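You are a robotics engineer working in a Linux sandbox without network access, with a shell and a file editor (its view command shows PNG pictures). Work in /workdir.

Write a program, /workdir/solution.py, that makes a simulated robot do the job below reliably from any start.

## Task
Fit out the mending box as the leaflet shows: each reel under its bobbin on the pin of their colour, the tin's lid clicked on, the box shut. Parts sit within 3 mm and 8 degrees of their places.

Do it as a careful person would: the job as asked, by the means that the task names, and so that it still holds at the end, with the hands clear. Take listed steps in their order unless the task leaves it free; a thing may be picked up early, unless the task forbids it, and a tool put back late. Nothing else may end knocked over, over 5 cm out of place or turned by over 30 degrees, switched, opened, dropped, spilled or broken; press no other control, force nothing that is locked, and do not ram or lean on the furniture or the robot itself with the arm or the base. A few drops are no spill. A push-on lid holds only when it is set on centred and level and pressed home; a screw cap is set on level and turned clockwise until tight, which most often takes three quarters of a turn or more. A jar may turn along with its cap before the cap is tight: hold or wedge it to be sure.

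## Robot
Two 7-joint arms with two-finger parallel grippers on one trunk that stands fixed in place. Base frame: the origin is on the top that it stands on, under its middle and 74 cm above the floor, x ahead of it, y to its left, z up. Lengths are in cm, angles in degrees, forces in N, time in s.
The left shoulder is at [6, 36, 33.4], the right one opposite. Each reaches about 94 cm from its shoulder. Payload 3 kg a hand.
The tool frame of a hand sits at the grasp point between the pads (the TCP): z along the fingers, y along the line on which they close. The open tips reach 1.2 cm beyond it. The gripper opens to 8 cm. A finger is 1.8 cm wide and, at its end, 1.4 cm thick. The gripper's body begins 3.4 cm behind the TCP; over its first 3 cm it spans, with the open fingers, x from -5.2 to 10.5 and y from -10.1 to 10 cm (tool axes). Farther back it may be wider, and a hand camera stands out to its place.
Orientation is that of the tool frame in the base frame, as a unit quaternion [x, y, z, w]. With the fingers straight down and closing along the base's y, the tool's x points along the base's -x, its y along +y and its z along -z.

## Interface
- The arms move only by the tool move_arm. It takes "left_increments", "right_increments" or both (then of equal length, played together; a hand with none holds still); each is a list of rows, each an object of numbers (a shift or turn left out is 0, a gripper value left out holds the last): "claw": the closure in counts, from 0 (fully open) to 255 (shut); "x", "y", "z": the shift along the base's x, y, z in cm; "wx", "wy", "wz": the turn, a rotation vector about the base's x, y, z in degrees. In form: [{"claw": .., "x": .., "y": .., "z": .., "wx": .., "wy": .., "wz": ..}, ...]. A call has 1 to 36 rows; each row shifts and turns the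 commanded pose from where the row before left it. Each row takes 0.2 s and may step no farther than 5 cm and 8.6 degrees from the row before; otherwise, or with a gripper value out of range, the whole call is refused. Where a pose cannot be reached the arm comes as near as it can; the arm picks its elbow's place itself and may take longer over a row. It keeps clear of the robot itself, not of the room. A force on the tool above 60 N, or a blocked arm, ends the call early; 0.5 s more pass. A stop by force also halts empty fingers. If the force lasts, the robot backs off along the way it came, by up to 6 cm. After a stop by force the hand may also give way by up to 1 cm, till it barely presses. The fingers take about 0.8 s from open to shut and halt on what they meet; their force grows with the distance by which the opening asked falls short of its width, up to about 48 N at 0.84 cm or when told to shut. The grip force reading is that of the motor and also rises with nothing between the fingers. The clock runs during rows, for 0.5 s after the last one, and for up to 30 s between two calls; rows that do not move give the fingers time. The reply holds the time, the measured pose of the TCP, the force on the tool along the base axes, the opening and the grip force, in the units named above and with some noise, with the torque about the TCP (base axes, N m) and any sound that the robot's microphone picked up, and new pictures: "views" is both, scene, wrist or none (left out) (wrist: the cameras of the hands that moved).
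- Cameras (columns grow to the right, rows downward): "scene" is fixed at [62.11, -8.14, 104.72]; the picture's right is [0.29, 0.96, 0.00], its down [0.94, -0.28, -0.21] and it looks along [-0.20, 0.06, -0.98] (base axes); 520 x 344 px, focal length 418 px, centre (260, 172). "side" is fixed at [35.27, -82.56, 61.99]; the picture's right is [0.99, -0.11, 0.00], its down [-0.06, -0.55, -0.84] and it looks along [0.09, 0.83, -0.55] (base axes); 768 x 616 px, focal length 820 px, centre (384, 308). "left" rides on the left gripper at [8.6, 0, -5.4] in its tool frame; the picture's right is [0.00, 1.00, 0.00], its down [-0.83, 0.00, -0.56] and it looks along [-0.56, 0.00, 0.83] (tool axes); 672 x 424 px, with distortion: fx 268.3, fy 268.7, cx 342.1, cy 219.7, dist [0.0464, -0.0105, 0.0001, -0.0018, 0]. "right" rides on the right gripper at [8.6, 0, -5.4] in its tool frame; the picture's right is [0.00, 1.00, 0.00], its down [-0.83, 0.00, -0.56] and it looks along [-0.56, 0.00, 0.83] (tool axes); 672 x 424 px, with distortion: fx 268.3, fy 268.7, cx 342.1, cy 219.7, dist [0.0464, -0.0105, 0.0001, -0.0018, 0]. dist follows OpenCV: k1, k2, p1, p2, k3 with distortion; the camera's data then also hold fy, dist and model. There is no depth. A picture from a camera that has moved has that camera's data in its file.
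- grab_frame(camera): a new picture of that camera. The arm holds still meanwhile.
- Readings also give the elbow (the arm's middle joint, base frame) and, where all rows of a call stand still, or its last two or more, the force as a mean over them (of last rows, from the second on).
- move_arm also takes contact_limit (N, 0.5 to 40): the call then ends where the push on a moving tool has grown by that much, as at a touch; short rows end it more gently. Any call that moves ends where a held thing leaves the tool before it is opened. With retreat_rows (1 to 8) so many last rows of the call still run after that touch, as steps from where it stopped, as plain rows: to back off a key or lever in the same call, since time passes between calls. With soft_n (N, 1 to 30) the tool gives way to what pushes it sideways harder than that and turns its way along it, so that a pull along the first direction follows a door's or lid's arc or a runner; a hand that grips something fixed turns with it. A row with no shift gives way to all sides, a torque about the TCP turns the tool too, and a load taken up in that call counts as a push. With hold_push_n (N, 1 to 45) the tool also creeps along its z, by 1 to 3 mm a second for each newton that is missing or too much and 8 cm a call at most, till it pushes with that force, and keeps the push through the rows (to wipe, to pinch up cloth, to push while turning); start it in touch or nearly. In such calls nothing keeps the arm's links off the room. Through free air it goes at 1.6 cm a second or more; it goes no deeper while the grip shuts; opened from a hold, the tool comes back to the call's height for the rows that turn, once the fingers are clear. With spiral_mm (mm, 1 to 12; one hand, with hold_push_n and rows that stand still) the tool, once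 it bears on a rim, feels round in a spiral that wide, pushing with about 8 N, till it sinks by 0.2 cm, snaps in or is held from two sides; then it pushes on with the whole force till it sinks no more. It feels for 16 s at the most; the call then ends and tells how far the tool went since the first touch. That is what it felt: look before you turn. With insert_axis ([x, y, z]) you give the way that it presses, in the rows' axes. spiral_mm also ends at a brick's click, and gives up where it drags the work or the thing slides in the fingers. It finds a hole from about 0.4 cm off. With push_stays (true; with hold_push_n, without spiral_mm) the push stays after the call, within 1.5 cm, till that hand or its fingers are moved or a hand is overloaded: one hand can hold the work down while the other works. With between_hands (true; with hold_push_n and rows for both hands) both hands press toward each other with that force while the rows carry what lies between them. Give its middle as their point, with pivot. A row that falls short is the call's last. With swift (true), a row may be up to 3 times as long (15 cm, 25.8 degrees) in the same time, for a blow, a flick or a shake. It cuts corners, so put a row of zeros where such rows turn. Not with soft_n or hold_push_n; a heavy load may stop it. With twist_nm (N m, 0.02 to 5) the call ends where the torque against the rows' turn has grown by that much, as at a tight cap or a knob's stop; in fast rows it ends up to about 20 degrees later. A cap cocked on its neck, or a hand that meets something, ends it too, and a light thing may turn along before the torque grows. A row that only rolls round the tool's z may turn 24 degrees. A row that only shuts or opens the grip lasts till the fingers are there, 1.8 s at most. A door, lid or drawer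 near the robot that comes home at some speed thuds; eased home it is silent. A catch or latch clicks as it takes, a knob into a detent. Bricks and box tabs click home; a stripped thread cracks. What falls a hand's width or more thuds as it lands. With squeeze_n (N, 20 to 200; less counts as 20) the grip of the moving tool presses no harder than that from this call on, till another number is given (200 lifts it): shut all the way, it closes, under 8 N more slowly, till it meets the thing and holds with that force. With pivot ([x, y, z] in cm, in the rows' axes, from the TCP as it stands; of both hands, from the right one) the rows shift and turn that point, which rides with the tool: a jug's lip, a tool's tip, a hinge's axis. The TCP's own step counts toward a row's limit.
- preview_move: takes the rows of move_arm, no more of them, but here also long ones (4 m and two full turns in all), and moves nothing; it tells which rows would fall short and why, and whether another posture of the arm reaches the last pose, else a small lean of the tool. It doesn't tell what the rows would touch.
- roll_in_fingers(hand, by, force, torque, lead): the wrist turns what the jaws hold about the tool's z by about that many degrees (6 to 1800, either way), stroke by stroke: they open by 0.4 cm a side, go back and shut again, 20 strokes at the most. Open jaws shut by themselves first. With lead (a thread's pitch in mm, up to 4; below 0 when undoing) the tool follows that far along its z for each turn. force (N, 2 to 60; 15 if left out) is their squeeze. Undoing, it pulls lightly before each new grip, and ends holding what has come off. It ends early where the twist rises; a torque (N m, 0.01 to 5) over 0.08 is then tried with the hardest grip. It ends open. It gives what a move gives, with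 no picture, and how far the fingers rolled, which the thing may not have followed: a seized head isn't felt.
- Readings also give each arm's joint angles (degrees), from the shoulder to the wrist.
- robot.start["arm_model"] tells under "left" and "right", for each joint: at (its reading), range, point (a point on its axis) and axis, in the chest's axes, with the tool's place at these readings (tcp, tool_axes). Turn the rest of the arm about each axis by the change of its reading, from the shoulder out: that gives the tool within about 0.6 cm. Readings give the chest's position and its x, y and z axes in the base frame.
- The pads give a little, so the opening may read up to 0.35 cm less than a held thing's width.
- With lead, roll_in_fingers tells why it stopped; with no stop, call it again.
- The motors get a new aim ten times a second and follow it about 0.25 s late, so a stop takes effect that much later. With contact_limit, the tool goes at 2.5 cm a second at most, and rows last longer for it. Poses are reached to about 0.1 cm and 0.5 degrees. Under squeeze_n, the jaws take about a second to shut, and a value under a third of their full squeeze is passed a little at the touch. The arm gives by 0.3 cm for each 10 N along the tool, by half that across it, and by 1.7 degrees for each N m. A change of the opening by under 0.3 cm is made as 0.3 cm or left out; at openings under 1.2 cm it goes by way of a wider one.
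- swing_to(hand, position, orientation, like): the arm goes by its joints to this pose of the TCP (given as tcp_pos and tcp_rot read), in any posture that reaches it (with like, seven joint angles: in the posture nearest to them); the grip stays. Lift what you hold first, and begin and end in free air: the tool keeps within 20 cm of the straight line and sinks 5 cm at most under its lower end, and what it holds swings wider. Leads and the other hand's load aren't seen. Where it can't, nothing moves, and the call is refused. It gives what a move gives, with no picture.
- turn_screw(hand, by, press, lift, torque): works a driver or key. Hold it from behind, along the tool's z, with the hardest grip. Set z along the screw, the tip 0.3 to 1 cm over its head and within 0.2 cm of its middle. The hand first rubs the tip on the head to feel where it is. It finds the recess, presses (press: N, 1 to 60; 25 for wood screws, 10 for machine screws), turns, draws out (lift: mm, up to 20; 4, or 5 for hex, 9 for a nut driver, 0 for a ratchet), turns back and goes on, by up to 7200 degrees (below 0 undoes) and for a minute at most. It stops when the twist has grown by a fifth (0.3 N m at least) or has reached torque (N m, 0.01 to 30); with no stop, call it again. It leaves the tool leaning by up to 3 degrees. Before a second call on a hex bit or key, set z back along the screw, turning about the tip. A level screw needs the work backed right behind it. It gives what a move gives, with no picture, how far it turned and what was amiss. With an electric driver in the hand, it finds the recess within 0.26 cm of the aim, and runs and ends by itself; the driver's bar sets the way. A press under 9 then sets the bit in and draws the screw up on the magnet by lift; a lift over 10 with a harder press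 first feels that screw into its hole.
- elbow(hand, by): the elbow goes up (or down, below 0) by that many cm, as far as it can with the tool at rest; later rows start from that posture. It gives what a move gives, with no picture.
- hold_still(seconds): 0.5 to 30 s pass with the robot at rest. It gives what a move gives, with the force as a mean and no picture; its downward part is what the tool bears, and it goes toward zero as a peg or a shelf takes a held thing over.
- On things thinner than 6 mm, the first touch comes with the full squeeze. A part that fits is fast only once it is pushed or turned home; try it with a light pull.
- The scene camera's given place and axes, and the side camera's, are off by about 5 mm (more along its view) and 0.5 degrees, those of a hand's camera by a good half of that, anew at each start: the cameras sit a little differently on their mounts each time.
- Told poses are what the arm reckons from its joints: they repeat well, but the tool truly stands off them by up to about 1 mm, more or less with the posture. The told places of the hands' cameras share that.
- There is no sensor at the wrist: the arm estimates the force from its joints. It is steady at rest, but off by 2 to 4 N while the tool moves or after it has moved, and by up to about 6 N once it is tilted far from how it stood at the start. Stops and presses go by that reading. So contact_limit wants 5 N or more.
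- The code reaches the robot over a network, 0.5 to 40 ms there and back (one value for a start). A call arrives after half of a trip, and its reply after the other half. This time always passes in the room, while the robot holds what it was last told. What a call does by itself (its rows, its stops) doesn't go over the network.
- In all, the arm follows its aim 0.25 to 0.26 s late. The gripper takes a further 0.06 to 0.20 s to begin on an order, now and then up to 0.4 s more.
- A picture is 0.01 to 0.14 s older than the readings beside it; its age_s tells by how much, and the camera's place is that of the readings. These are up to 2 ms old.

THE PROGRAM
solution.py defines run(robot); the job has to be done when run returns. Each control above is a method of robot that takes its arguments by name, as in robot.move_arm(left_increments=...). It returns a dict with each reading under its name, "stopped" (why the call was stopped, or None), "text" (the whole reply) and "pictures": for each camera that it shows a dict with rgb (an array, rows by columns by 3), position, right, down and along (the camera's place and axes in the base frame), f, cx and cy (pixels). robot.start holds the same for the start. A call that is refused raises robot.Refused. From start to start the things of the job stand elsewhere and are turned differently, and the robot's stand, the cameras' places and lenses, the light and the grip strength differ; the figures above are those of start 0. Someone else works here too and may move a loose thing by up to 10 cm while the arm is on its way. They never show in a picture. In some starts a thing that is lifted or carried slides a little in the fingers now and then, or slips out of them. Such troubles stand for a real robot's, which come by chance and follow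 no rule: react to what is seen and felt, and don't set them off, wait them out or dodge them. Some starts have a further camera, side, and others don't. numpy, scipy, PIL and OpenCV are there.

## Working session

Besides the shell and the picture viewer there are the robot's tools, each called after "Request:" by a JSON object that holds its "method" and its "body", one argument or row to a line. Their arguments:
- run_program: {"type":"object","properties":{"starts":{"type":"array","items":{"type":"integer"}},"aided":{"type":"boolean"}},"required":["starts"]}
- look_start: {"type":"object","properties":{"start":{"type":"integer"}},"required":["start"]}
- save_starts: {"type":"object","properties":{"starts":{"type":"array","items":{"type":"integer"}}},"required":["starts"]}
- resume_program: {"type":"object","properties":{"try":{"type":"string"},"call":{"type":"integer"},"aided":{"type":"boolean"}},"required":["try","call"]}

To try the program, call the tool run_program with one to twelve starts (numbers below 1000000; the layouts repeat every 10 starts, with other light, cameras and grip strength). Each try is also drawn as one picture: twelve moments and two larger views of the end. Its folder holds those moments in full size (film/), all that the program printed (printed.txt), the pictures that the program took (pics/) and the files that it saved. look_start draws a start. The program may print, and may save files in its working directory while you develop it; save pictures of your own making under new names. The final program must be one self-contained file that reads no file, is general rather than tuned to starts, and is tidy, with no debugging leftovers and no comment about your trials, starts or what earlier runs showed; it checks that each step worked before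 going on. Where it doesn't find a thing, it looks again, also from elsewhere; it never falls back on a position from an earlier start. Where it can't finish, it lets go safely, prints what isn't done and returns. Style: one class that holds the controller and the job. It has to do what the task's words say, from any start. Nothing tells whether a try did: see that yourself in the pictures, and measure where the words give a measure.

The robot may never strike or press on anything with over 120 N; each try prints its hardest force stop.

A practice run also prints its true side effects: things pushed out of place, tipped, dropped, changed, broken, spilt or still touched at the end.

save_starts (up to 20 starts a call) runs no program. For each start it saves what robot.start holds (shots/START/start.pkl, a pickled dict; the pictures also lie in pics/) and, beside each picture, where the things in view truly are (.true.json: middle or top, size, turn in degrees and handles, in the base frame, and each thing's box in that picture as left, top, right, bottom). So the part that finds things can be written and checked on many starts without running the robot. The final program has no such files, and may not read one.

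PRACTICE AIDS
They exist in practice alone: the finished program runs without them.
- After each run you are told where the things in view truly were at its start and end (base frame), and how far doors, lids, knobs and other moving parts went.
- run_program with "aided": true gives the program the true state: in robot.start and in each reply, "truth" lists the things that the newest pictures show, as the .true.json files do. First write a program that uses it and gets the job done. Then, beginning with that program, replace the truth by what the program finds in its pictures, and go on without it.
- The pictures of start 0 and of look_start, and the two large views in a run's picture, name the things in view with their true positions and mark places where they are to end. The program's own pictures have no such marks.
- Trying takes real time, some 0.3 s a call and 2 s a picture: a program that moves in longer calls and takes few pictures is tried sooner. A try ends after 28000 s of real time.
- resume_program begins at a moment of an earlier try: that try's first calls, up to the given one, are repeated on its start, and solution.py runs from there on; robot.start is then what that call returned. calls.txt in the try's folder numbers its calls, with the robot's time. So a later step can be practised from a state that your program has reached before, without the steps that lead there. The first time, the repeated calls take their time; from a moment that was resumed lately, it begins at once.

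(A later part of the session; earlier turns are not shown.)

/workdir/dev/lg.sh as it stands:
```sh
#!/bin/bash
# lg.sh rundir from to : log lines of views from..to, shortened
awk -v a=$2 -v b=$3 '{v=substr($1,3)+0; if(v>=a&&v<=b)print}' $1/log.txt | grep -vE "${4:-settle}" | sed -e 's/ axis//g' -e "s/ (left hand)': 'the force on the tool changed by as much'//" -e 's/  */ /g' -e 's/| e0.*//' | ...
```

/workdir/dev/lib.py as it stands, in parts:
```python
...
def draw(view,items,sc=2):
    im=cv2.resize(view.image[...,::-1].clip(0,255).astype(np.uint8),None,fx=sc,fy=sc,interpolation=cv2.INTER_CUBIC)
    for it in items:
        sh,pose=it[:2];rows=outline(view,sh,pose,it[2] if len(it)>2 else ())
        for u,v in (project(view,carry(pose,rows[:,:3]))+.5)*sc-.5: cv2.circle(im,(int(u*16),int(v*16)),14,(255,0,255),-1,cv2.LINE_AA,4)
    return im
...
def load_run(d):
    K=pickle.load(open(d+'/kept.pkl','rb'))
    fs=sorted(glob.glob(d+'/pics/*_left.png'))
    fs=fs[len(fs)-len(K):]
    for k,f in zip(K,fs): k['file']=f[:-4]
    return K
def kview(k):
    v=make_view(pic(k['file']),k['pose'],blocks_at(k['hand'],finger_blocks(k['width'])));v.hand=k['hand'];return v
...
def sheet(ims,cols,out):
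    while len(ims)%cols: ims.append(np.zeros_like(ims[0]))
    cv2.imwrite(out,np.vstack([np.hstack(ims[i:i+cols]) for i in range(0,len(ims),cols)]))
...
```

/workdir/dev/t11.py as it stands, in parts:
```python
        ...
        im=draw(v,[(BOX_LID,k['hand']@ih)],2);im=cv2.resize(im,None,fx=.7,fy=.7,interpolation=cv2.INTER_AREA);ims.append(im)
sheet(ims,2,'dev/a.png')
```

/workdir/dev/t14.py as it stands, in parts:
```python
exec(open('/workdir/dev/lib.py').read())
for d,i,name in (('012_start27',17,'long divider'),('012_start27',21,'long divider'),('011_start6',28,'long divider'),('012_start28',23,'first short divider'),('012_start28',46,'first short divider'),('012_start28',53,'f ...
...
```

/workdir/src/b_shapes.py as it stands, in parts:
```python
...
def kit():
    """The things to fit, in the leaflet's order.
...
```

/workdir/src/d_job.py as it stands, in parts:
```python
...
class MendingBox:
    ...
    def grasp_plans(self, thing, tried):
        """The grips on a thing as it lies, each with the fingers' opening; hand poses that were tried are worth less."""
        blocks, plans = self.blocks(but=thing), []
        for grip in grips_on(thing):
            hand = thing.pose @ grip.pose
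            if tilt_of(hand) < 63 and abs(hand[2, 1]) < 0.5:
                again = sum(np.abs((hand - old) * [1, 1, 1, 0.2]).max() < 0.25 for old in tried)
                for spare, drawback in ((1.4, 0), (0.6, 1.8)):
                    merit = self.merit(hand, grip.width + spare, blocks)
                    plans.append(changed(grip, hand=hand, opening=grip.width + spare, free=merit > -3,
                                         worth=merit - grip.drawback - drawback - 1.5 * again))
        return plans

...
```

Request:
{"method": "run_program", "body": {
  "starts": [0,1,2,3,4,5,6,7],
  "aided": true
}}

```text
start 0: the program ran to its end; ended at 949 s after 282 calls; force stops 0; side effects: none; picture: runs/014_start0/film.png
truly, at the start (base frame, cm): long divider middle [43.1, -8.1, 2.4], turned 39.0 degrees; short divider middle [41.0, -16.9, 2.4], turned 39.0 degrees; short divider middle [55.3, -5.3, 2.4], turned 39.0 degrees; red cotton reel middle [53.7, 25.6, 2.7], turned 39.0 degrees; red wound bobbin middle [53.0, 17.4, 1.5], turned 39.0 degrees; yellow cotton reel middle [44.8, 18.4, 2.7], turned 39.0 degrees; yellow wound bobbin middle [61.9, 24.5, 1.5], turned 39.0 degrees; green cotton reel middle [58.1, 29.2, 2.7], turned 39.0 degrees; green wound bobbin middle [48.6, 13.8, 1.5], turned 39.0 degrees; blue cotton reel middle [49.3, 22.0, 2.7], turned 39.0 degrees; blue wound bobbin middle [57.5, 20.9, 1.5], turned 39.0 degrees; pincushion middle [65.4, 18.4, 2.6], turned 39.0 degrees; round tape measure middle [53.8, 9.0, 1.8], turned 39.0 degrees; thread wax cake middle [70.2, 12.6, 1.8], turned 39.0 degrees; button tin middle [59.6, 13.7, 2.0], turned 39.0 degrees; thimble middle [60.5, 4.7, 2.0], turned 39.0 degrees
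truly, at the end (base frame, cm): long divider middle [35.0, 2.2, 2.9], turned 39.0 degrees; short divider middle [37.2, 4.0, 4.6], turned 133.0 degrees; short divider middle [31.9, -0.2, 2.9], turned 129.0 degrees; red cotton reel middle [53.7, 25.6, 2.7], turned 39.0 degrees; red wound bobbin middle [53.0, 17.4, 1.5], turned 39.0 degrees; yellow cotton reel middle [44.8, 18.4, 2.7], turned 39.0 degrees; yellow wound bobbin middle [61.9, 24.5, 1.5], turned 39.0 degrees; green cotton reel middle [58.1, 29.2, 2.7], turned 39.0 degrees; green wound bobbin middle [48.6, 13.8, 1.5], turned 39.0 degrees; blue cotton reel middle [49.3, 22.0, 2.7], turned 39.0 degrees; blue wound bobbin middle [57.5, 20.9, 1.5], turned 39.0 degrees; pincushion middle [65.4, 18.4, 2.6], turned 39.0 degrees; round tape measure middle [53.8, 9.0, 1.8], turned 39.0 degrees; thread wax cake middle [70.2, 12.6, 1.8], turned 39.0 degrees; button tin middle [59.6, 13.7, 2.0], turned 39.0 degrees; thimble middle [60.5, 4.7, 2.0], turned 39.0 degrees
long divider: DROPPED
second short divider: DROPPED
second short divider: it is no longer where it was
second short divider: it is no longer where it was
second short divider: it is no longer where it was
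second short divider: it is no longer where it was
second short divider: it is no longer where it was
Stopped, as the second short divider could not be fitted. Not done: second short divider, red reel, yellow reel, green reel, blue reel, red bobbin, yellow bobbin, green bobbin, blue bobbin, thimble, wax cake, pincushion, button tin, tape measure, tin's lid, box's lid

start 1: the program ran to its end; ended at 713 s after 285 calls; force stops 0; side effects: none; picture: runs/014_start1/film.png
truly, at the start (base frame, cm): long divider middle [44.9, -5.7, 2.1], turned 40.0 degrees; short divider middle [42.9, -14.6, 2.1], turned 40.0 degrees; short divider middle [57.1, -2.8, 2.1], turned 40.0 degrees; red cotton reel middle [55.0, 28.1, 2.4], turned 40.0 degrees; red wound bobbin middle [54.5, 19.8, 1.2], turned 40.0 degrees; yellow cotton reel middle [46.3, 20.8, 2.4], turned 40.0 degrees; yellow wound bobbin middle [63.3, 27.1, 1.2], turned 40.0 degrees; green cotton reel middle [59.4, 31.7, 2.4], turned 40.0 degrees; green wound bobbin middle [50.1, 16.2, 1.2], turned 40.0 degrees; blue cotton reel middle [50.7, 24.4, 2.4], turned 40.0 degrees; blue wound bobbin middle [58.9, 23.5, 1.2], turned 40.0 degrees; pincushion middle [66.9, 21.0, 2.3], turned 40.0 degrees; round tape measure middle [55.4, 11.4, 1.5], turned 40.0 degrees; thread wax cake middle [71.7, 15.3, 1.5], turned 40.0 degrees; button tin middle [61.1, 16.2, 1.7], turned 40.0 degrees; thimble middle [62.1, 7.3, 1.7], turned 40.0 degrees
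truly, at the end (base frame, cm): long divider middle [36.5, 4.6, 2.6], turned 40.0 degrees; short divider middle [39.6, 7.1, 2.6], turned 130.0 degrees; short divider middle [33.4, 2.1, 2.6], turned 130.0 degrees; red cotton reel middle [55.0, 28.1, 2.4], turned 40.0 degrees; red wound bobbin middle [54.5, 19.8, 1.2], turned 40.0 degrees; yellow cotton reel middle [46.3, 20.8, 2.4], turned 40.0 degrees; yellow wound bobbin middle [63.3, 27.1, 1.2], turned 40.0 degrees; green cotton reel middle [59.4, 31.7, 2.4], turned 40.0 degrees; green wound bobbin middle [50.1, 16.2, 1.2], turned 40.0 degrees; blue cotton reel middle [50.7, 24.4, 2.4], turned 40.0 degrees; blue wound bobbin middle [58.9, 23.5, 1.2], turned 40.0 degrees; pincushion middle [66.9, 21.0, 2.3], turned 40.0 degrees; round tape measure middle [55.4, 11.4, 1.5], turned 40.0 degrees; thread wax cake middle [71.7, 15.3, 1.5], turned 40.0 degrees; button tin middle [61.1, 16.2, 1.7], turned 40.0 degrees; thimble middle [62.1, 7.3, 1.7], turned 40.0 degrees
long divider: DROPPED
first short divider: DROPPED
second short divider: DROPPED
second short divider: it is no longer where it was

start 2: the program ran to its end; ended at 1128 s after 357 calls; force stops 0; side effects: none; picture: runs/014_start2/film.png
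truly, at the start (base frame, cm): long divider middle [47.0, -6.0, 2.3], turned 38.0 degrees; short divider middle [44.7, -14.8, 2.3], turned 38.0 degrees; short divider middle [59.2, -3.4, 2.3], turned 38.0 degrees; red cotton reel middle [57.9, 27.5, 2.6], turned 38.0 degrees; red wound bobbin middle [57.1, 19.3, 1.4], turned 38.0 degrees; yellow cotton reel middle [48.9, 20.5, 2.6], turned 38.0 degrees; yellow wound bobbin middle [66.1, 26.4, 1.4], turned 38.0 degrees; green cotton reel middle [62.3, 31.1, 2.6], turned 38.0 degrees; green wound bobbin middle [52.7, 15.8, 1.4], turned 38.0 degrees; blue cotton reel middle [53.4, 24.0, 2.6], turned 38.0 degrees; blue wound bobbin middle [61.6, 22.8, 1.4], turned 38.0 degrees; pincushion middle [69.5, 20.2, 2.5], turned 38.0 degrees; round tape measure middle [57.8, 10.9, 1.7], turned 38.0 degrees; thread wax cake middle [74.2, 14.3, 1.7], turned 38.0 degrees; button tin middle [63.7, 15.6, 1.9], turned 38.0 degrees; thimble middle [64.4, 6.6, 1.9], turned 38.0 degrees
truly, at the end (base frame, cm): long divider middle [42.2, 4.6, 2.8], turned 49.0 degrees; short divider middle [44.8, -14.8, 2.3], turned 38.0 degrees; short divider middle [45.9, 4.4, 2.0], turned 57.0 degrees; red cotton reel middle [57.9, 27.5, 2.6], turned 38.0 degrees; red wound bobbin middle [57.1, 19.3, 1.4], turned 38.0 degrees; yellow cotton reel middle [48.9, 20.5, 2.6], turned 38.0 degrees; yellow wound bobbin middle [66.1, 26.4, 1.4], turned 38.0 degrees; green cotton reel middle [62.3, 31.1, 2.6], turned 38.0 degrees; green wound bobbin middle [52.7, 15.8, 1.4], turned 38.0 degrees; blue cotton reel middle [53.4, 24.0, 2.6], turned 38.0 degrees; blue wound bobbin middle [61.6, 22.8, 1.4], turned 38.0 degrees; pincushion middle [69.6,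 20.2, 2.5], turned 38.0 degrees; round tape measure middle [57.8, 10.9, 1.7], turned 38.0 degrees; thread wax cake middle [74.2, 14.4, 1.7], turned 38.0 degrees; button tin middle [63.7, 15.6, 1.9], turned 38.0 degrees; thimble middle [64.4, 6.6, 1.9], turned 38.0 degrees
long divider: DROPPED
first short divider: DROPPED
first short divider: the fingers met something on their way down
first short divider: the fingers met something on their way down
first short divider: it slipped out of the fingers
first short divider: it is no longer where it was
first short divider: the fingers met something on their way down
Stopped, as the first short divider could not be fitted. Not done: first short divider, second short divider, red reel, yellow reel, green reel, blue reel, red bobbin, yellow bobbin, green bobbin, blue bobbin, thimble, wax cake, pincushion, button tin, tape measure, tin's lid, box's lid

start 3: the program ran to its end; ended at 561 s after 252 calls; force stops 0; side effects: none; picture: runs/014_start3/film.png
truly, at the start (base frame, cm): long divider middle [46.4, -4.1, 2.0], turned 42.0 degrees; short divider middle [44.7, -13.0, 2.0], turned 42.0 degrees; short divider middle [58.4, -0.8, 2.0], turned 42.0 degrees; red cotton reel middle [55.4, 30.0, 2.3], turned 42.0 degrees; red wound bobbin middle [55.1, 21.8, 1.1], turned 42.0 degrees; yellow cotton reel middle [46.9, 22.5, 2.3], turned 42.0 degrees; yellow wound bobbin middle [63.7, 29.3, 1.1], turned 42.0 degrees; green cotton reel middle [59.7, 33.8, 2.3], turned 42.0 degrees; green wound bobbin middle [50.9, 18.0, 1.1], turned 42.0 degrees; blue cotton reel middle [51.2, 26.2, 2.3], turned 42.0 degrees; blue wound bobbin middle [59.4, 25.5, 1.1], turned 42.0 degrees; pincushion middle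 [67.5, 23.4, 2.3], turned 42.0 degrees; round tape measure middle [56.3, 13.4, 1.4], turned 42.0 degrees; thread wax cake middle [72.5, 17.8, 1.4], turned 42.0 degrees; button tin middle [61.9, 18.4, 1.7], turned 42.0 degrees; thimble middle [63.1, 9.5, 1.6], turned 42.0 degrees
truly, at the end (base frame, cm): long divider middle [37.7, 6.0, 2.5], turned 42.0 degrees; short divider middle [40.7, 8.7, 2.5], turned 132.0 degrees; short divider middle [34.7, 3.3, 2.5], turned 132.0 degrees; red cotton reel middle [55.4, 30.0, 2.3], turned 42.0 degrees; red wound bobbin middle [55.1, 21.8, 1.1], turned 42.0 degrees; yellow cotton reel middle [46.9, 22.5, 2.3], turned 42.0 degrees; yellow wound bobbin middle [63.7, 29.3, 1.1], turned 42.0 degrees; green cotton reel middle [59.7, 33.8, 2.3], turned 42.0 degrees; green wound bobbin middle [50.9, 18.0, 1.1], turned 42.0 degrees; blue cotton reel middle [51.2, 26.2, 2.3], turned 42.0 degrees; blue wound bobbin middle [59.4, 25.5, 1.1], turned 42.0 degrees; pincushion middle [67.5, 23.4, 2.3], turned 42.0 degrees; round tape measure middle [56.3, 13.4, 1.4], turned 42.0 degrees; thread wax cake middle [72.5, 17.7, 1.4], turned 42.0 degrees; button tin middle [61.9, 18.4, 1.7], turned 42.0 degrees; thimble middle [63.1, 9.4, 1.6], turned 42.0 degrees
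long divider: DROPPED
first short divider: DROPPED
second short divider: DROPPED

start 4: the program ran to its end; ended at 276 s after 132 calls; force stops 0; side effects: none; picture: runs/014_start4/film.png
truly, at the start (base frame, cm): long divider middle [51.6, 0.1, 1.6], turned 42.0 degrees; short divider middle [49.9, -8.8, 1.6], turned 42.0 degrees; short divider middle [63.7, 3.5, 1.6], turned 42.0 degrees; red cotton reel middle [60.6, 34.3, 1.9], turned 42.0 degrees; red wound bobbin middle [60.3, 26.0, 0.7], turned 42.0 degrees; yellow cotton reel middle [52.1, 26.7, 1.9], turned 42.0 degrees; yellow wound bobbin middle [68.9, 33.6, 0.7], turned 42.0 degrees; green cotton reel middle [64.9, 38.1, 1.9], turned 42.0 degrees; green wound bobbin middle [56.1, 22.2, 0.7], turned 42.0 degrees; blue cotton reel middle [56.3, 30.5, 1.9], turned 42.0 degrees; blue wound bobbin middle [64.6, 29.8, 0.7], turned 42.0 degrees; pincushion middle [72.7, 27.6, 1.8], turned 42.0 degrees; round tape measure middle [61.5, 17.6, 1.0], turned 42.0 degrees; thread wax cake middle [77.7, 22.0, 1.0], turned 42.0 degrees; button tin middle [67.1, 22.6, 1.2], turned 42.0 degrees; thimble middle [68.3, 13.7, 1.2], turned 42.0 degrees
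truly, at the end (base frame, cm): long divider middle [52.4, 0.2, 5.4], turned 41.0 degrees; short divider middle [49.1, -9.7, 1.6], turned 42.0 degrees; short divider middle [63.8, 3.3, 1.6], turned 42.0 degrees; red cotton reel middle [60.6, 34.3, 1.9], turned 42.0 degrees; red wound bobbin middle [60.3, 26.0, 0.7], turned 42.0 degrees; yellow cotton reel middle [52.1, 26.7, 1.9], turned 42.0 degrees; yellow wound bobbin middle [68.9, 33.6, 0.7], turned 42.0 degrees; green cotton reel middle [64.9, 38.1, 1.9], turned 42.0 degrees; green wound bobbin middle [56.1, 22.2, 0.7], turned 42.0 degrees; blue cotton reel middle [56.3, 30.5, 1.9], turned 42.0 degrees; blue wound bobbin middle [64.6, 29.8, 0.7], turned 42.0 degrees; pincushion middle [72.7, 27.6, 1.8], turned 42.0 degrees; round tape measure middle [61.5, 17.6, 1.0], turned 42.0 degrees; thread wax cake middle [77.7, 22.0, 1.0], turned 42.0 degrees; button tin middle [67.1, 22.6, 1.2], turned 42.0 degrees; thimble middle [68.4, 13.7, 1.2], turned 42.0 degrees
long divider: DROPPED
long divider: the right hand missed it
long divider: the right hand missed it
long divider: the box was not found
long divider: the box was not found
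long divider: the box was not found
Stopped, as the long divider could not be fitted. Not done: long divider, first short divider, second short divider, red reel, yellow reel, green reel, blue reel, red bobbin, yellow bobbin, green bobbin, blue bobbin, thimble, wax cake, pincushion, button tin, tape measure, tin's lid, box's lid

start 5: the program ran to its end; ended at 1004 s after 443 calls; force stops 0; side effects: none; picture: runs/014_start5/film.png
truly, at the start (base frame, cm): long divider middle [51.1, -3.2, 1.5], turned 42.0 degrees; short divider middle [49.5, -12.1, 1.5], turned 42.0 degrees; short divider middle [63.1, 0.4, 1.5], turned 42.0 degrees; red cotton reel middle [59.6, 31.1, 1.8], turned 42.0 degrees; red wound bobbin middle [59.5, 22.8, 0.6], turned 42.0 degrees; yellow cotton reel middle [51.2, 23.4, 1.8], turned 42.0 degrees; yellow wound bobbin middle [67.9, 30.5, 0.6], turned 42.0 degrees; green cotton reel middle [63.8, 34.9, 1.8], turned 42.0 degrees; green wound bobbin middle [55.3, 19.0, 0.6], turned 42.0 degrees; blue cotton reel middle [55.4, 27.2, 1.8], turned 42.0 degrees; blue wound bobbin middle [63.7, 26.7, 0.6], turned 42.0 degrees; pincushion middle [71.8, 24.6, 1.8], turned 42.0 degrees; round tape measure middle [60.7, 14.5, 0.9], turned 42.0 degrees; thread wax cake middle [76.8, 19.1, 0.9], turned 42.0 degrees; button tin middle [66.2, 19.5, 1.2], turned 42.0 degrees; thimble middle [67.6, 10.6, 1.1], turned 42.0 degrees
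truly, at the end (base frame, cm): long divider middle [42.2, 7.2, 2.0], turned 42.0 degrees; short divider middle [45.2, 9.9, 2.0], turned 132.0 degrees; short divider middle [39.2, 4.6, 2.0], turned 132.0 degrees; red cotton reel middle [59.6, 31.1, 1.8], turned 42.0 degrees; red wound bobbin middle [59.4, 22.9, 0.6], turned 42.0 degrees; yellow cotton reel middle [51.2, 23.5, 1.8], turned 42.0 degrees; yellow wound bobbin middle [67.8, 30.6, 0.6], turned 42.0 degrees; green cotton reel middle [63.8, 35.0, 1.8], turned 42.0 degrees; green wound bobbin middle [55.2, 19.0, 0.6], turned 42.0 degrees; blue cotton reel middle [55.4, 27.3, 1.8], turned 42.0 degrees; blue wound bobbin middle [63.6, 26.7, 0.6], turned 42.0 degrees; pincushion middle [71.7, 24.6, 1.8], turned 42.0 degrees; round tape measure middle [60.6, 14.5, 0.9], turned 42.0 degrees; thread wax cake middle [76.8, 19.1, 0.9], turned 42.0 degrees; button tin middle [66.2, 19.6, 1.2], turned 42.0 degrees; thimble middle [67.5, 10.7, 1.1], turned 42.0 degrees
long divider: DROPPED
first short divider: DROPPED
second short divider: DROPPED
second short divider: the fingers met something on their way down
second short divider: it slipped out of the fingers
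second short divider: the grip missed it
second short divider: it did not go into its guides

start 6: the program ran to its end; ended at 729 s after 307 calls; force stops 0; side effects: none; picture: runs/014_start6/film.png
truly, at the start (base frame, cm): long divider middle [51.0, -2.9, 1.8], turned 42.0 degrees; short divider middle [49.3, -11.8, 1.8], turned 42.0 degrees; short divider middle [63.0, 0.5, 1.8], turned 42.0 degrees; red cotton reel middle [59.8, 31.3, 2.1], turned 42.0 degrees; red wound bobbin middle [59.6, 23.0, 0.9], turned 42.0 degrees; yellow cotton reel middle [51.4, 23.7, 2.1], turned 42.0 degrees; yellow wound bobbin middle [68.1, 30.6, 0.9], turned 42.0 degrees; green cotton reel middle [64.1, 35.1, 2.1], turned 42.0 degrees; green wound bobbin middle [55.4, 19.2, 0.9], turned 42.0 degrees; blue cotton reel middle [55.6, 27.5, 2.1], turned 42.0 degrees; blue wound bobbin middle [63.9, 26.8, 0.9], turned 42.0 degrees; pincushion middle [71.9, 24.7, 2.1], turned 42.0 degrees; round tape measure middle [60.8, 14.7, 1.2], turned 42.0 degrees; thread wax cake middle [77.0, 19.1, 1.2], turned 42.0 degrees; button tin middle [66.4, 19.7, 1.5], turned 42.0 degrees; thimble middle [67.7, 10.8, 1.4], turned 42.0 degrees
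truly, at the end (base frame, cm): long divider middle [42.3, 7.1, 2.3], turned 42.0 degrees; short divider middle [45.3, 9.8, 2.3], turned 132.0 degrees; short divider middle [39.4, 4.4, 2.3], turned 132.0 degrees; red cotton reel middle [59.8, 31.3, 2.1], turned 42.0 degrees; red wound bobbin middle [59.6, 23.0, 0.9], turned 42.0 degrees; yellow cotton reel middle [51.4, 23.7, 2.1], turned 42.0 degrees; yellow wound bobbin middle [68.1, 30.6, 0.9], turned 42.0 degrees; green cotton reel middle [64.1, 35.1, 2.1], turned 42.0 degrees; green wound bobbin middle [55.4, 19.2, 0.9], turned 42.0 degrees; blue cotton reel middle [55.6, 27.5, 2.1], turned 42.0 degrees; blue wound bobbin middle [63.9, 26.8, 0.9], turned 42.0 degrees; pincushion middle [72.0, 24.7, 2.1], turned 42.0 degrees; round tape measure middle [60.8, 14.7, 1.2], turned 42.0 degrees; thread wax cake middle [77.0, 19.1, 1.2], turned 42.0 degrees; button tin middle [66.4, 19.7, 1.5], turned 42.0 degrees; thimble middle [67.7, 10.8, 1.4], turned 42.0 degrees
long divider: DROPPED
first short divider: DROPPED
second short divider: DROPPED

start 7: the program ran to its end; ended at 426 s after 196 calls; force stops 0; side effects: none; picture: runs/014_start7/film.png
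truly, at the start (base frame, cm): long divider middle [45.3, -6.4, 2.0], turned 40.0 degrees; short divider middle [43.3, -15.2, 2.0], turned 40.0 degrees; short divider middle [57.5, -3.5, 2.0], turned 40.0 degrees; red cotton reel middle [55.5, 27.4, 2.3], turned 40.0 degrees; red wound bobbin middle [54.9, 19.2, 1.1], turned 40.0 degrees; yellow cotton reel middle [46.7, 20.1, 2.3], turned 40.0 degrees; yellow wound bobbin middle [63.7, 26.4, 1.1], turned 40.0 degrees; green cotton reel middle [59.9, 31.1, 2.3], turned 40.0 degrees; green wound bobbin middle [50.6, 15.5, 1.1], turned 40.0 degrees; blue cotton reel middle [51.1, 23.8, 2.3], turned 40.0 degrees; blue wound bobbin middle [59.3, 22.8, 1.1], turned 40.0 degrees; pincushion middle [67.3, 20.3, 2.3], turned 40.0 degrees; round tape measure middle [55.8, 10.8, 1.4], turned 40.0 degrees; thread wax cake middle [72.1, 14.6, 1.4], turned 40.0 degrees; button tin middle [61.6, 15.6, 1.7], turned 40.0 degrees; thimble middle [62.5, 6.6, 1.6], turned 40.0 degrees
truly, at the end (base frame, cm): long divider middle [37.0, 3.8, 2.5], turned 40.0 degrees; short divider middle [40.1, 6.3, 2.5], turned -51.0 degrees; short divider middle [33.9, 1.2, 2.5], turned 129.0 degrees; red cotton reel middle [55.5, 27.4, 2.3], turned 40.0 degrees; red wound bobbin middle [54.9, 19.2, 1.1], turned 40.0 degrees; yellow cotton reel middle [46.7, 20.1, 2.3], turned 40.0 degrees; yellow wound bobbin middle [63.7, 26.4, 1.1], turned 40.0 degrees; green cotton reel middle [59.9, 31.1, 2.3], turned 40.0 degrees; green wound bobbin middle [50.6, 15.5, 1.1], turned 40.0 degrees; blue cotton reel middle [51.1, 23.8, 2.3], turned 40.0 degrees; blue wound bobbin middle [59.3, 22.8, 1.1], turned 40.0 degrees; pincushion middle [67.3,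 20.4, 2.3], turned 40.0 degrees; round tape measure middle [55.8, 10.8, 1.4], turned 40.0 degrees; thread wax cake middle [72.1, 14.6, 1.4], turned 40.0 degrees; button tin middle [61.6, 15.6, 1.7], turned 40.0 degrees; thimble middle [62.5, 6.6, 1.6], turned 40.0 degrees
long divider: DROPPED
first short divider: DROPPED
second short divider: DROPPED
```

```bash
cd /workdir; for r in runs/014_start0 runs/014_start4 runs/014_start2; do echo "#### $r"; grep -E "==|seek|drag|TROUBLE|grasp worth|right|locate|gripped" $r/log.txt | sed -e 's/  */ /g' -e 's/axis \[[^]]*\]//' -e 's/drawback/db/' | cut -c1-150 | sed -n '4,52p'; done
```

```text
#### runs/014_start0
[v9] locate e0.74 c1.00 [-0.01 0.01 0.01] yaw 0.0  still 0.74
[v10] gripped 0.34 48.10 [-0.02 0. -2.6 ]
[v11] TROUBLE DROPPED
[v11] == long divider 80.70
[v19] seek long divider 0.55 e0.55 c1.00 [ 0.09 -1.56 2.05] yaw 0.0  tilt 8.89
[v19] grasp worth 4.71 db 0.00 open 1.80 tilt 8.89 in hand 0.00 [0. 0. 2.6]
[v20] locate e0.61 c1.00 [-0.03 0.02 0.01] yaw -0.0  still 0.63
[v21] gripped 0.30 48.10 [ 0.02 0. -2.68]
[v25] == first short divider 163.00
[v25] grasp worth 4.68 db 0.00 open 1.80 tilt 0.00 in hand 0.00 [ 1.7 -0. 2.6]
[v26] locate e0.78 c1.00 [-0.01 0. 0.02] yaw 0.1  still 0.79
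[v27] gripped 0.30 48.60 [ 1.7 0. -2.69]
[v31] == second short divider 187.50
[v31] grasp worth 4.72 db 0.00 open 1.80 tilt 0.00 in hand 0.00 [ 1.7 -0. 2.6]
[v32] locate e0.74 c1.00 [-0.01 0.01 0. ] yaw 0.1  still 0.77
[v33] gripped 0.34 47.70 [ 1.74 0. -2.65]
[v34] TROUBLE DROPPED
[v34] == second short divider 201.80
[v42] seek second short divider 0.52 e0.52 c1.00 [-17.91 -3.29 5.3 ] yaw 81.6  tilt 57.38
[v42] grasp worth 2.55 db 2.14 open 1.80 tilt 27.62 in hand 30.00 [1.7 0.3 2.52]
[v43] locate e0.08 c0.28 [ 0.58 0.19 -0.38] yaw 2.4  still 0.01
[v43] TROUBLE it is no longer where it was
[v43] == second short divider 259.00
[v51] seek second short divider 0.45 e0.72 c0.63 [-2.62 9.74 1.66] yaw -1.2  tilt 26.32
[v55] seek second short divider 0.43 e0.43 c1.00 [-18.5 -3.19 5.11] yaw 94.8  tilt 56.69
[v59] seek second short divider 0.31 e0.31 c1.00 [-0.4 1.92 1.13] yaw 112.8  tilt 55.60
[v63] seek second short divider 0.68 e0.75 c1.00 [-13.98 -9.38 6.62] yaw -31.4  tilt 88.70
[v63] grasp worth 2.47 db 2.25 open 4.40 tilt 25.38 in hand 90.00 [ 1.7 -0.5 1.5]
[v64] locate e0.13 c0.57 [-0.91 -0.43 -0.2 ] yaw -0.1  still 0.01
[v64] TROUBLE it is no longer where it was
[v64] == second short divider 440.00
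[v72] seek second short divider 0.24 e0.43 c0.81 [-10.96 9.05 4.64] yaw -23.5  tilt 66.19
[v76] seek second short divider 0.41 e0.41 c1.00 [-18.91 -2.24 4.99] yaw 75.6  tilt 59.13
[v80] seek second short divider 0.56 e0.67 c0.85 [-5.75 2.78 8.93] yaw 45.0  tilt 79.36
[v80] grasp worth 2.53 db 2.25 open 4.40 tilt 19.95 in hand 90.00 [1.7 0.5 1.5]
[v81] locate e0.04 c0.71 [-0.9 0.35 -0.36] yaw 1.0  still 0.00
[v81] TROUBLE it is no longer where it was
[v81] == second short divider 579.60
[v89] seek second short divider 0.38 e0.38 c1.00 [-19.85 -1.33 4.35] yaw 92.9  tilt 47.59
[v93] seek second short divider 0.47 e0.47 c1.00 [-19.24 -1.49 4.49] yaw 100.0  tilt 59.03
[v97] seek second short divider 0.22 e0.22 c1.00 [3.15 1.66 4.32] yaw 95.6  tilt 56.90
[v101] seek second short divider 0.58 e0.67 c1.00 [-11.83 -7.88 7.6 ] yaw 81.0  tilt 65.00
[v101] grasp worth 2.47 db 2.25 open 4.40 tilt 25.50 in hand 90.00 [1.7 0.5 1.5]
[v102] locate e0.05 c0.47 [ 0.27 -0.36 0.72] yaw 0.6  still 0.01
[v102] TROUBLE it is no longer where it was
[v102] == second short divider 760.20
[v110] seek second short divider 0.41 e0.41 c1.00 [-27.39 -1.72 5.57] yaw 108.1  DOWN tilt 128.10
[v114] seek second short divider 0.46 e0.46 c1.00 [-19.58 -3.29 4.33] yaw 82.6  tilt 50.87
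[v118] seek second short divider 0.24 e0.33 c1.00 [-6.09 -1.66 8.89] yaw -59.1  tilt 76.45
#### runs/014_start4
[v9] locate e0.81 c1.00 [-0.01 -0.02 0.01] yaw 0.0  still 0.83
[v10] gripped 0.31 56.30 [-0.08 0. -2.57]
[v11] TROUBLE DROPPED
[v11] == long divider 80.80
[v19] seek long divider 0.57 e0.57 c1.00 [-0.08 0.31 3.8 ] yaw -6.7  DOWN tilt 121.19
[v19] grasp worth -0.53 db 5.21 open 1.80 tilt 13.99 in hand 135.00 [-0. -0.42 0.58]
[v20] locate e0.75 c0.98 [-0.02 -0. -0. ] yaw 0.0  still 0.73
[v21] gripped 0.31 56.10 [-0.03 -0. 0.42]
[v22] right [ 0.08 0.06 -0.03] [-0.06 -0.4 -0.06] [6.9, 14.2, -17.0, 135.4, 83.8, 98.4, 29.8] 7.99 [-0.4, 0.9, -0.3] None
[v22] right [ 0.44 -1.52 -0.2 ] [-0.8 0.46 -2.18] [11.5, 12.3, -12.2, 137.5, 92.4, 90.6, 30.9] 6.05 [5.0, -29.8, -3.4] None
[v22] right [ 0. 0.01 -0.01] [-0. -0. 0.] [11.1, 12.7, -12.4, 137.0, 91.9, 91.0, 30.5] 0.00 [13.4, -32.9, -4.4] None
[v22] right [-0.43 1.52 0.21] [0.52 0.29 2.01] [10.3, 14.3, -18.7, 135.4, 84.2, 99.4, 30.5] 6.02 [0.9, 4.1, -0.7] None
[v22] right [0.01 0. 0.06] [0.03 0.11 0.09] [1.3, -25.9, -17.0, 142.7, -8.3, 62.5, 19.7] 6.02 [0.4, 2.5, -0.5] None
[v22] TROUBLE the right hand missed it
[v22] == long divider 168.50
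[v22] right [-0.03 -0.06 0.05] [-0.11 -0.23 -0.11] [7.6, 13.7, -17.9, 135.7, 83.7, 98.5, 30.1] 7.99 [2.0, 0.5, 0.3] None
[v22] right [ 0.38 -1.46 -0.22] [-0.86 -0.06 -1.32] [15.6, 12.7, -16.4, 137.1, 92.2, 91.9, 30.6] 6.02 [3.1, -26.9, -2.4] None
[v22] right [ 0. -0.01 0. ] [-0. -0. 0.] [15.5, 13.1, -16.4, 136.7, 91.6, 92.8, 30.7] 0.00 [0.3, -26.2, -2.8] None
[v22] right [-0.13 1.32 0.26] [ 0.52 -0.4 0.74] [10.8, 13.9, -19.4, 135.7, 85.0, 98.9, 30.1] 6.05 [0.1, 4.1, -0.5] None
[v22] right [ 0.03 -0.02 0.14] [ 0.17 0.19 -0.38] [3.4, -26.0, -18.9, 142.3, -9.1, 63.1, 20.9] 6.05 [0.2, 2.3, -1.0] None
[v22] TROUBLE the right hand missed it
[v22] == long divider 188.70
[v22] right [-0.09 0.07 -0.04] [ 0.11 -0.23 -0.11] [9.8, 13.8, -20.0, 136.0, 84.2, 98.9, 30.0] 7.99 [0.9, 1.3, -0.4] None
[v22] right [-0.01 -0.01 0.11] [-0.11 0.11 -0. ] [15.2, 12.3, -14.2, 137.1, 92.6, 91.7, 31.1] 6.00 [1.1, 1.2, 0.3] None
[v22] right [-0.01 0.01 0.06] [ 0. -0.16 0. ] [16.9, 12.7, -16.0, 137.0, 92.9, 92.4, -59.3] 0.34 [0.7, 1.7, -1.5] None
[v22] right [-0.02 -0. 0.05] [ 0.11 -0.23 -0.11] [15.6, 12.6, -14.7, 137.1, 92.9, 92.2, -149.5] 0.34 [0.2, 2.7, 0.1] None
[v22] right [0. 0. 0.01] [-0. -0. 0.11] [15.6, 12.7, -14.6, 137.1, 92.8, 92.3, -149.4] 0.34 [0.5, 3.6, -0.5] None
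[v22] right [-0.07 -0. -0.03] [ 0.06 -0.06 0.06] [9.1, 13.9, -19.3, 135.8, 84.1, 99.0, -149.9] 6.00 [2.3, 3.6, 0.5] None
[v22] right [ 0.06 -0.12 0.02] [ 0.11 -0.03 -0.13] [-30.5, -25.2, 12.3, 142.8, 5.9, 62.0, 8.0] 6.00 [0.6, 1.6, -2.4] None
[v27] TROUBLE the box was not found
[v27] == long divider 245.20
[v31] TROUBLE the box was not found
[v31] == long divider 257.40
[v35] TROUBLE the box was not found
#### runs/014_start2
[v9] locate e0.77 c1.00 [ 0.04 -0.11 0.02] yaw -0.3  still 0.71
[v10] gripped 0.30 58.90 [-0.01 0. -2.65]
[v11] TROUBLE DROPPED
[v11] == long divider 80.10
[v19] seek long divider 0.59 e0.59 c1.00 [ 0.02 -0.85 0.58] yaw -0.1  tilt 0.18
[v19] grasp worth 4.69 db 0.00 open 1.80 tilt 0.18 in hand 0.00 [0. 0. 2.6]
[v20] locate e0.68 c1.00 [ 0.02 -0.04 -0.01] yaw -0.0  still 0.63
[v21] gripped 0.30 59.50 [-0.01 0. -2.7 ]
[v25] == first short divider 147.20
[v25] grasp worth 4.68 db 0.00 open 1.80 tilt 0.00 in hand 0.00 [ 1.7 -0. 2.6]
[v26] locate e0.75 c1.00 [ 0.06 -0.09 0.03] yaw -0.3  still 0.67
[v27] gripped 0.32 59.40 [ 1.77 0. -2.6 ]
[v28] TROUBLE DROPPED
[v28] == first short divider 161.90
[v36] seek first short divider 0.61 e0.63 c0.97 [-3.87 -6.1 1.3 ] yaw 10.7  tilt 91.34
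[v36] drag [-0.39 2.06 0. ] [0. 0. 1.44] 3.50
[v36] dragged [-0.36 1.83 -0.11] [4.9, -1.3, 6.8]
[v40] seek first short divider 0.61 e0.62 c0.97 [-3.95 -4.54 1.23] yaw 11.2  tilt 88.74
[v40] drag [1.28 0.25 0. ] [0. 0. 1.44] 3.43
[v40] dragged [ 1.26 0.07 -0.12] [-0.8, -1.9, 8.0]
[v44] seek first short divider 0.62 e0.64 c0.97 [-2.81 -4.4 1.22] yaw 10.1  tilt 88.90
[v44] drag [ 1.07 -0.74 0. ] [0. 0. 1.43] 3.34
[v44] dragged [ 1.02 -0.69 -0.13] [-1.9, 0.4, 5.7]
[v48] seek first short divider 0.57 e0.58 c0.99 [-2.12 -5.08 1.21] yaw 5.9  tilt 89.44
[v48] grasp worth -12.54 db 3.91 open 4.40 tilt 2.46 in hand 87.00 [ 3.18 -0.77 1.54]
[v49] locate e0.85 c0.97 [ 0.02 -0.03 0.02] yaw 0.0  still 0.80
[v49] TROUBLE the fingers met something on their way down
[v49] == first short divider 384.20
[v57] seek first short divider 0.57 e0.58 c0.98 [-2.1 -5.07 1.18] yaw 5.7  tilt 89.15
[v57] drag [-0.13 1.29 0. ] [0. 0. 1.44] 3.38
[v57] dragged [-0.09 1.13 -0.09] [2.5, -1.5, 7.9]
[v61] seek first short divider 0.63 e0.63 c0.99 [-1.98 -4.26 1.2 ] yaw 8.7  tilt 88.98
[v61] drag [1.29 0.2 0. ] [0. 0. 1.44] 3.52
[v61] dragged [ 1.24 0.11 -0.14] [-1.9, -1.7, 5.4]
[v65] seek first short divider 0.66 e0.68 c0.96 [-0.82 -4.19 1.22] yaw 8.4  tilt 88.75
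[v65] drag [1.29 0.19 0. ] [0. 0. 1.44] 3.61
[v65] dragged [ 1.08 0.07 -0.14] [-2.6, -3.7, 7.1]
[v69] seek first short divider 0.66 e0.69 c0.96 [ 0.19 -4.07 1.22] yaw 7.4  tilt 88.84
[v69] grasp worth -2.61 db 4.59 open 4.40 tilt 1.18 in hand 90.00 [ 6.15 -1.1 1.5 ]
[v70] locate e0.72 c1.00 [ 0. 0.03 -0.03] yaw 0.0  still 0.67
[v70] TROUBLE the fingers met something on their way down
[v70] == first short divider 612.50
[v78] seek first short divider 0.66 e0.68 c0.96 [ 0.2 -4.07 1.25] yaw 7.2  tilt 90.73
[v78] drag [1.29 0.16 0. ] [0. 0. 1.43] 3.48
[v78] dragged [ 1.11 0.1 -0.12] [-2.8, -0.4, 7.1]
[v82] seek first short divider 0.65 e0.68 c0.96 [ 1.35 -4.03 1.25] yaw 7.3  tilt 90.08
[v82] grasp worth -3.87 db 4.59 open 4.40 tilt 0.16 in hand 90.00 [ 6.15 -1.1 1.5 ]
[v83] locate e0.66 c1.00 [-0.01 0.01 -0.05] yaw -0.0  still 0.65
[v84] gripped 3.29 22.40 [ 6.15 1.5 -1.1 ]
```

```bash
cd /workdir && dev/lg.sh runs/014_start4 21 28 "right" | cut -c1-160; python3 - <<'E'
exec(open('/workdir/dev/lib.py').read())
K=load_run('runs/014_start4');T={t.name:t for t in kit()};ims=[]
for i in (20,22,23,24):
    k=K[i];v=kview(k)
    items=[(T[k['held']].shape,k['hand']@k['in_hand'])] if k['held'] else [(T['long divider'].shape,k['poses']['long divider'])]
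    im=draw(v,items,1);cv2.putText(im,str(i),(5,20),0,.7,(0,255,255),2);ims.append(im)
K=load_run('runs/014_start0')
for i in (39,40):
    im=draw(kview(K[i]),[],1);cv2.putText(im,'s0 '+str(i),(5,20),0,.7,(0,255,255),2);ims.append(im)
sheet(ims,2,'dev/a.png')
E
```

```text
[v21] low 136 e0.65 c1.00 [-0.01 -0.01 -0.01] yaw -0.1 [ 0.2 -0.1]
[v21] settle [-0.15 -0.04 -0.02] [-0.12 0.04 0.2 ]
[v21] settle [ 0.04 -0.02 -0.02] [ 0.01 -0.15 0.26]
[v21] gripped 0.31 56.10 [-0.03 -0. 0.42]
[v22] in hand e0.73 c0.00 [-0.03 0. 0.42] yaw 0.3 [-0.1 -0. ] DOWN
[v22] == long divider 168.50
[v22] == long divider 188.70
[v23] in hand e0.68 c1.00 [-0. -0. -2.6] yaw 0.1 [ 0. -0.]
[v23] NOTE 229.30 {'stopped in row 6} [1.4, -1.7, 3.5]
[v27] track box 3929 e0.03 c0.00 [-0.82 -0.33 0.02] yaw -1.7 [0. 0.]
[v27] box []
[v27] box []
[v27] box []
[v27] box []
[v27] TROUBLE the box was not found
[v27] == long divider 245.20
```

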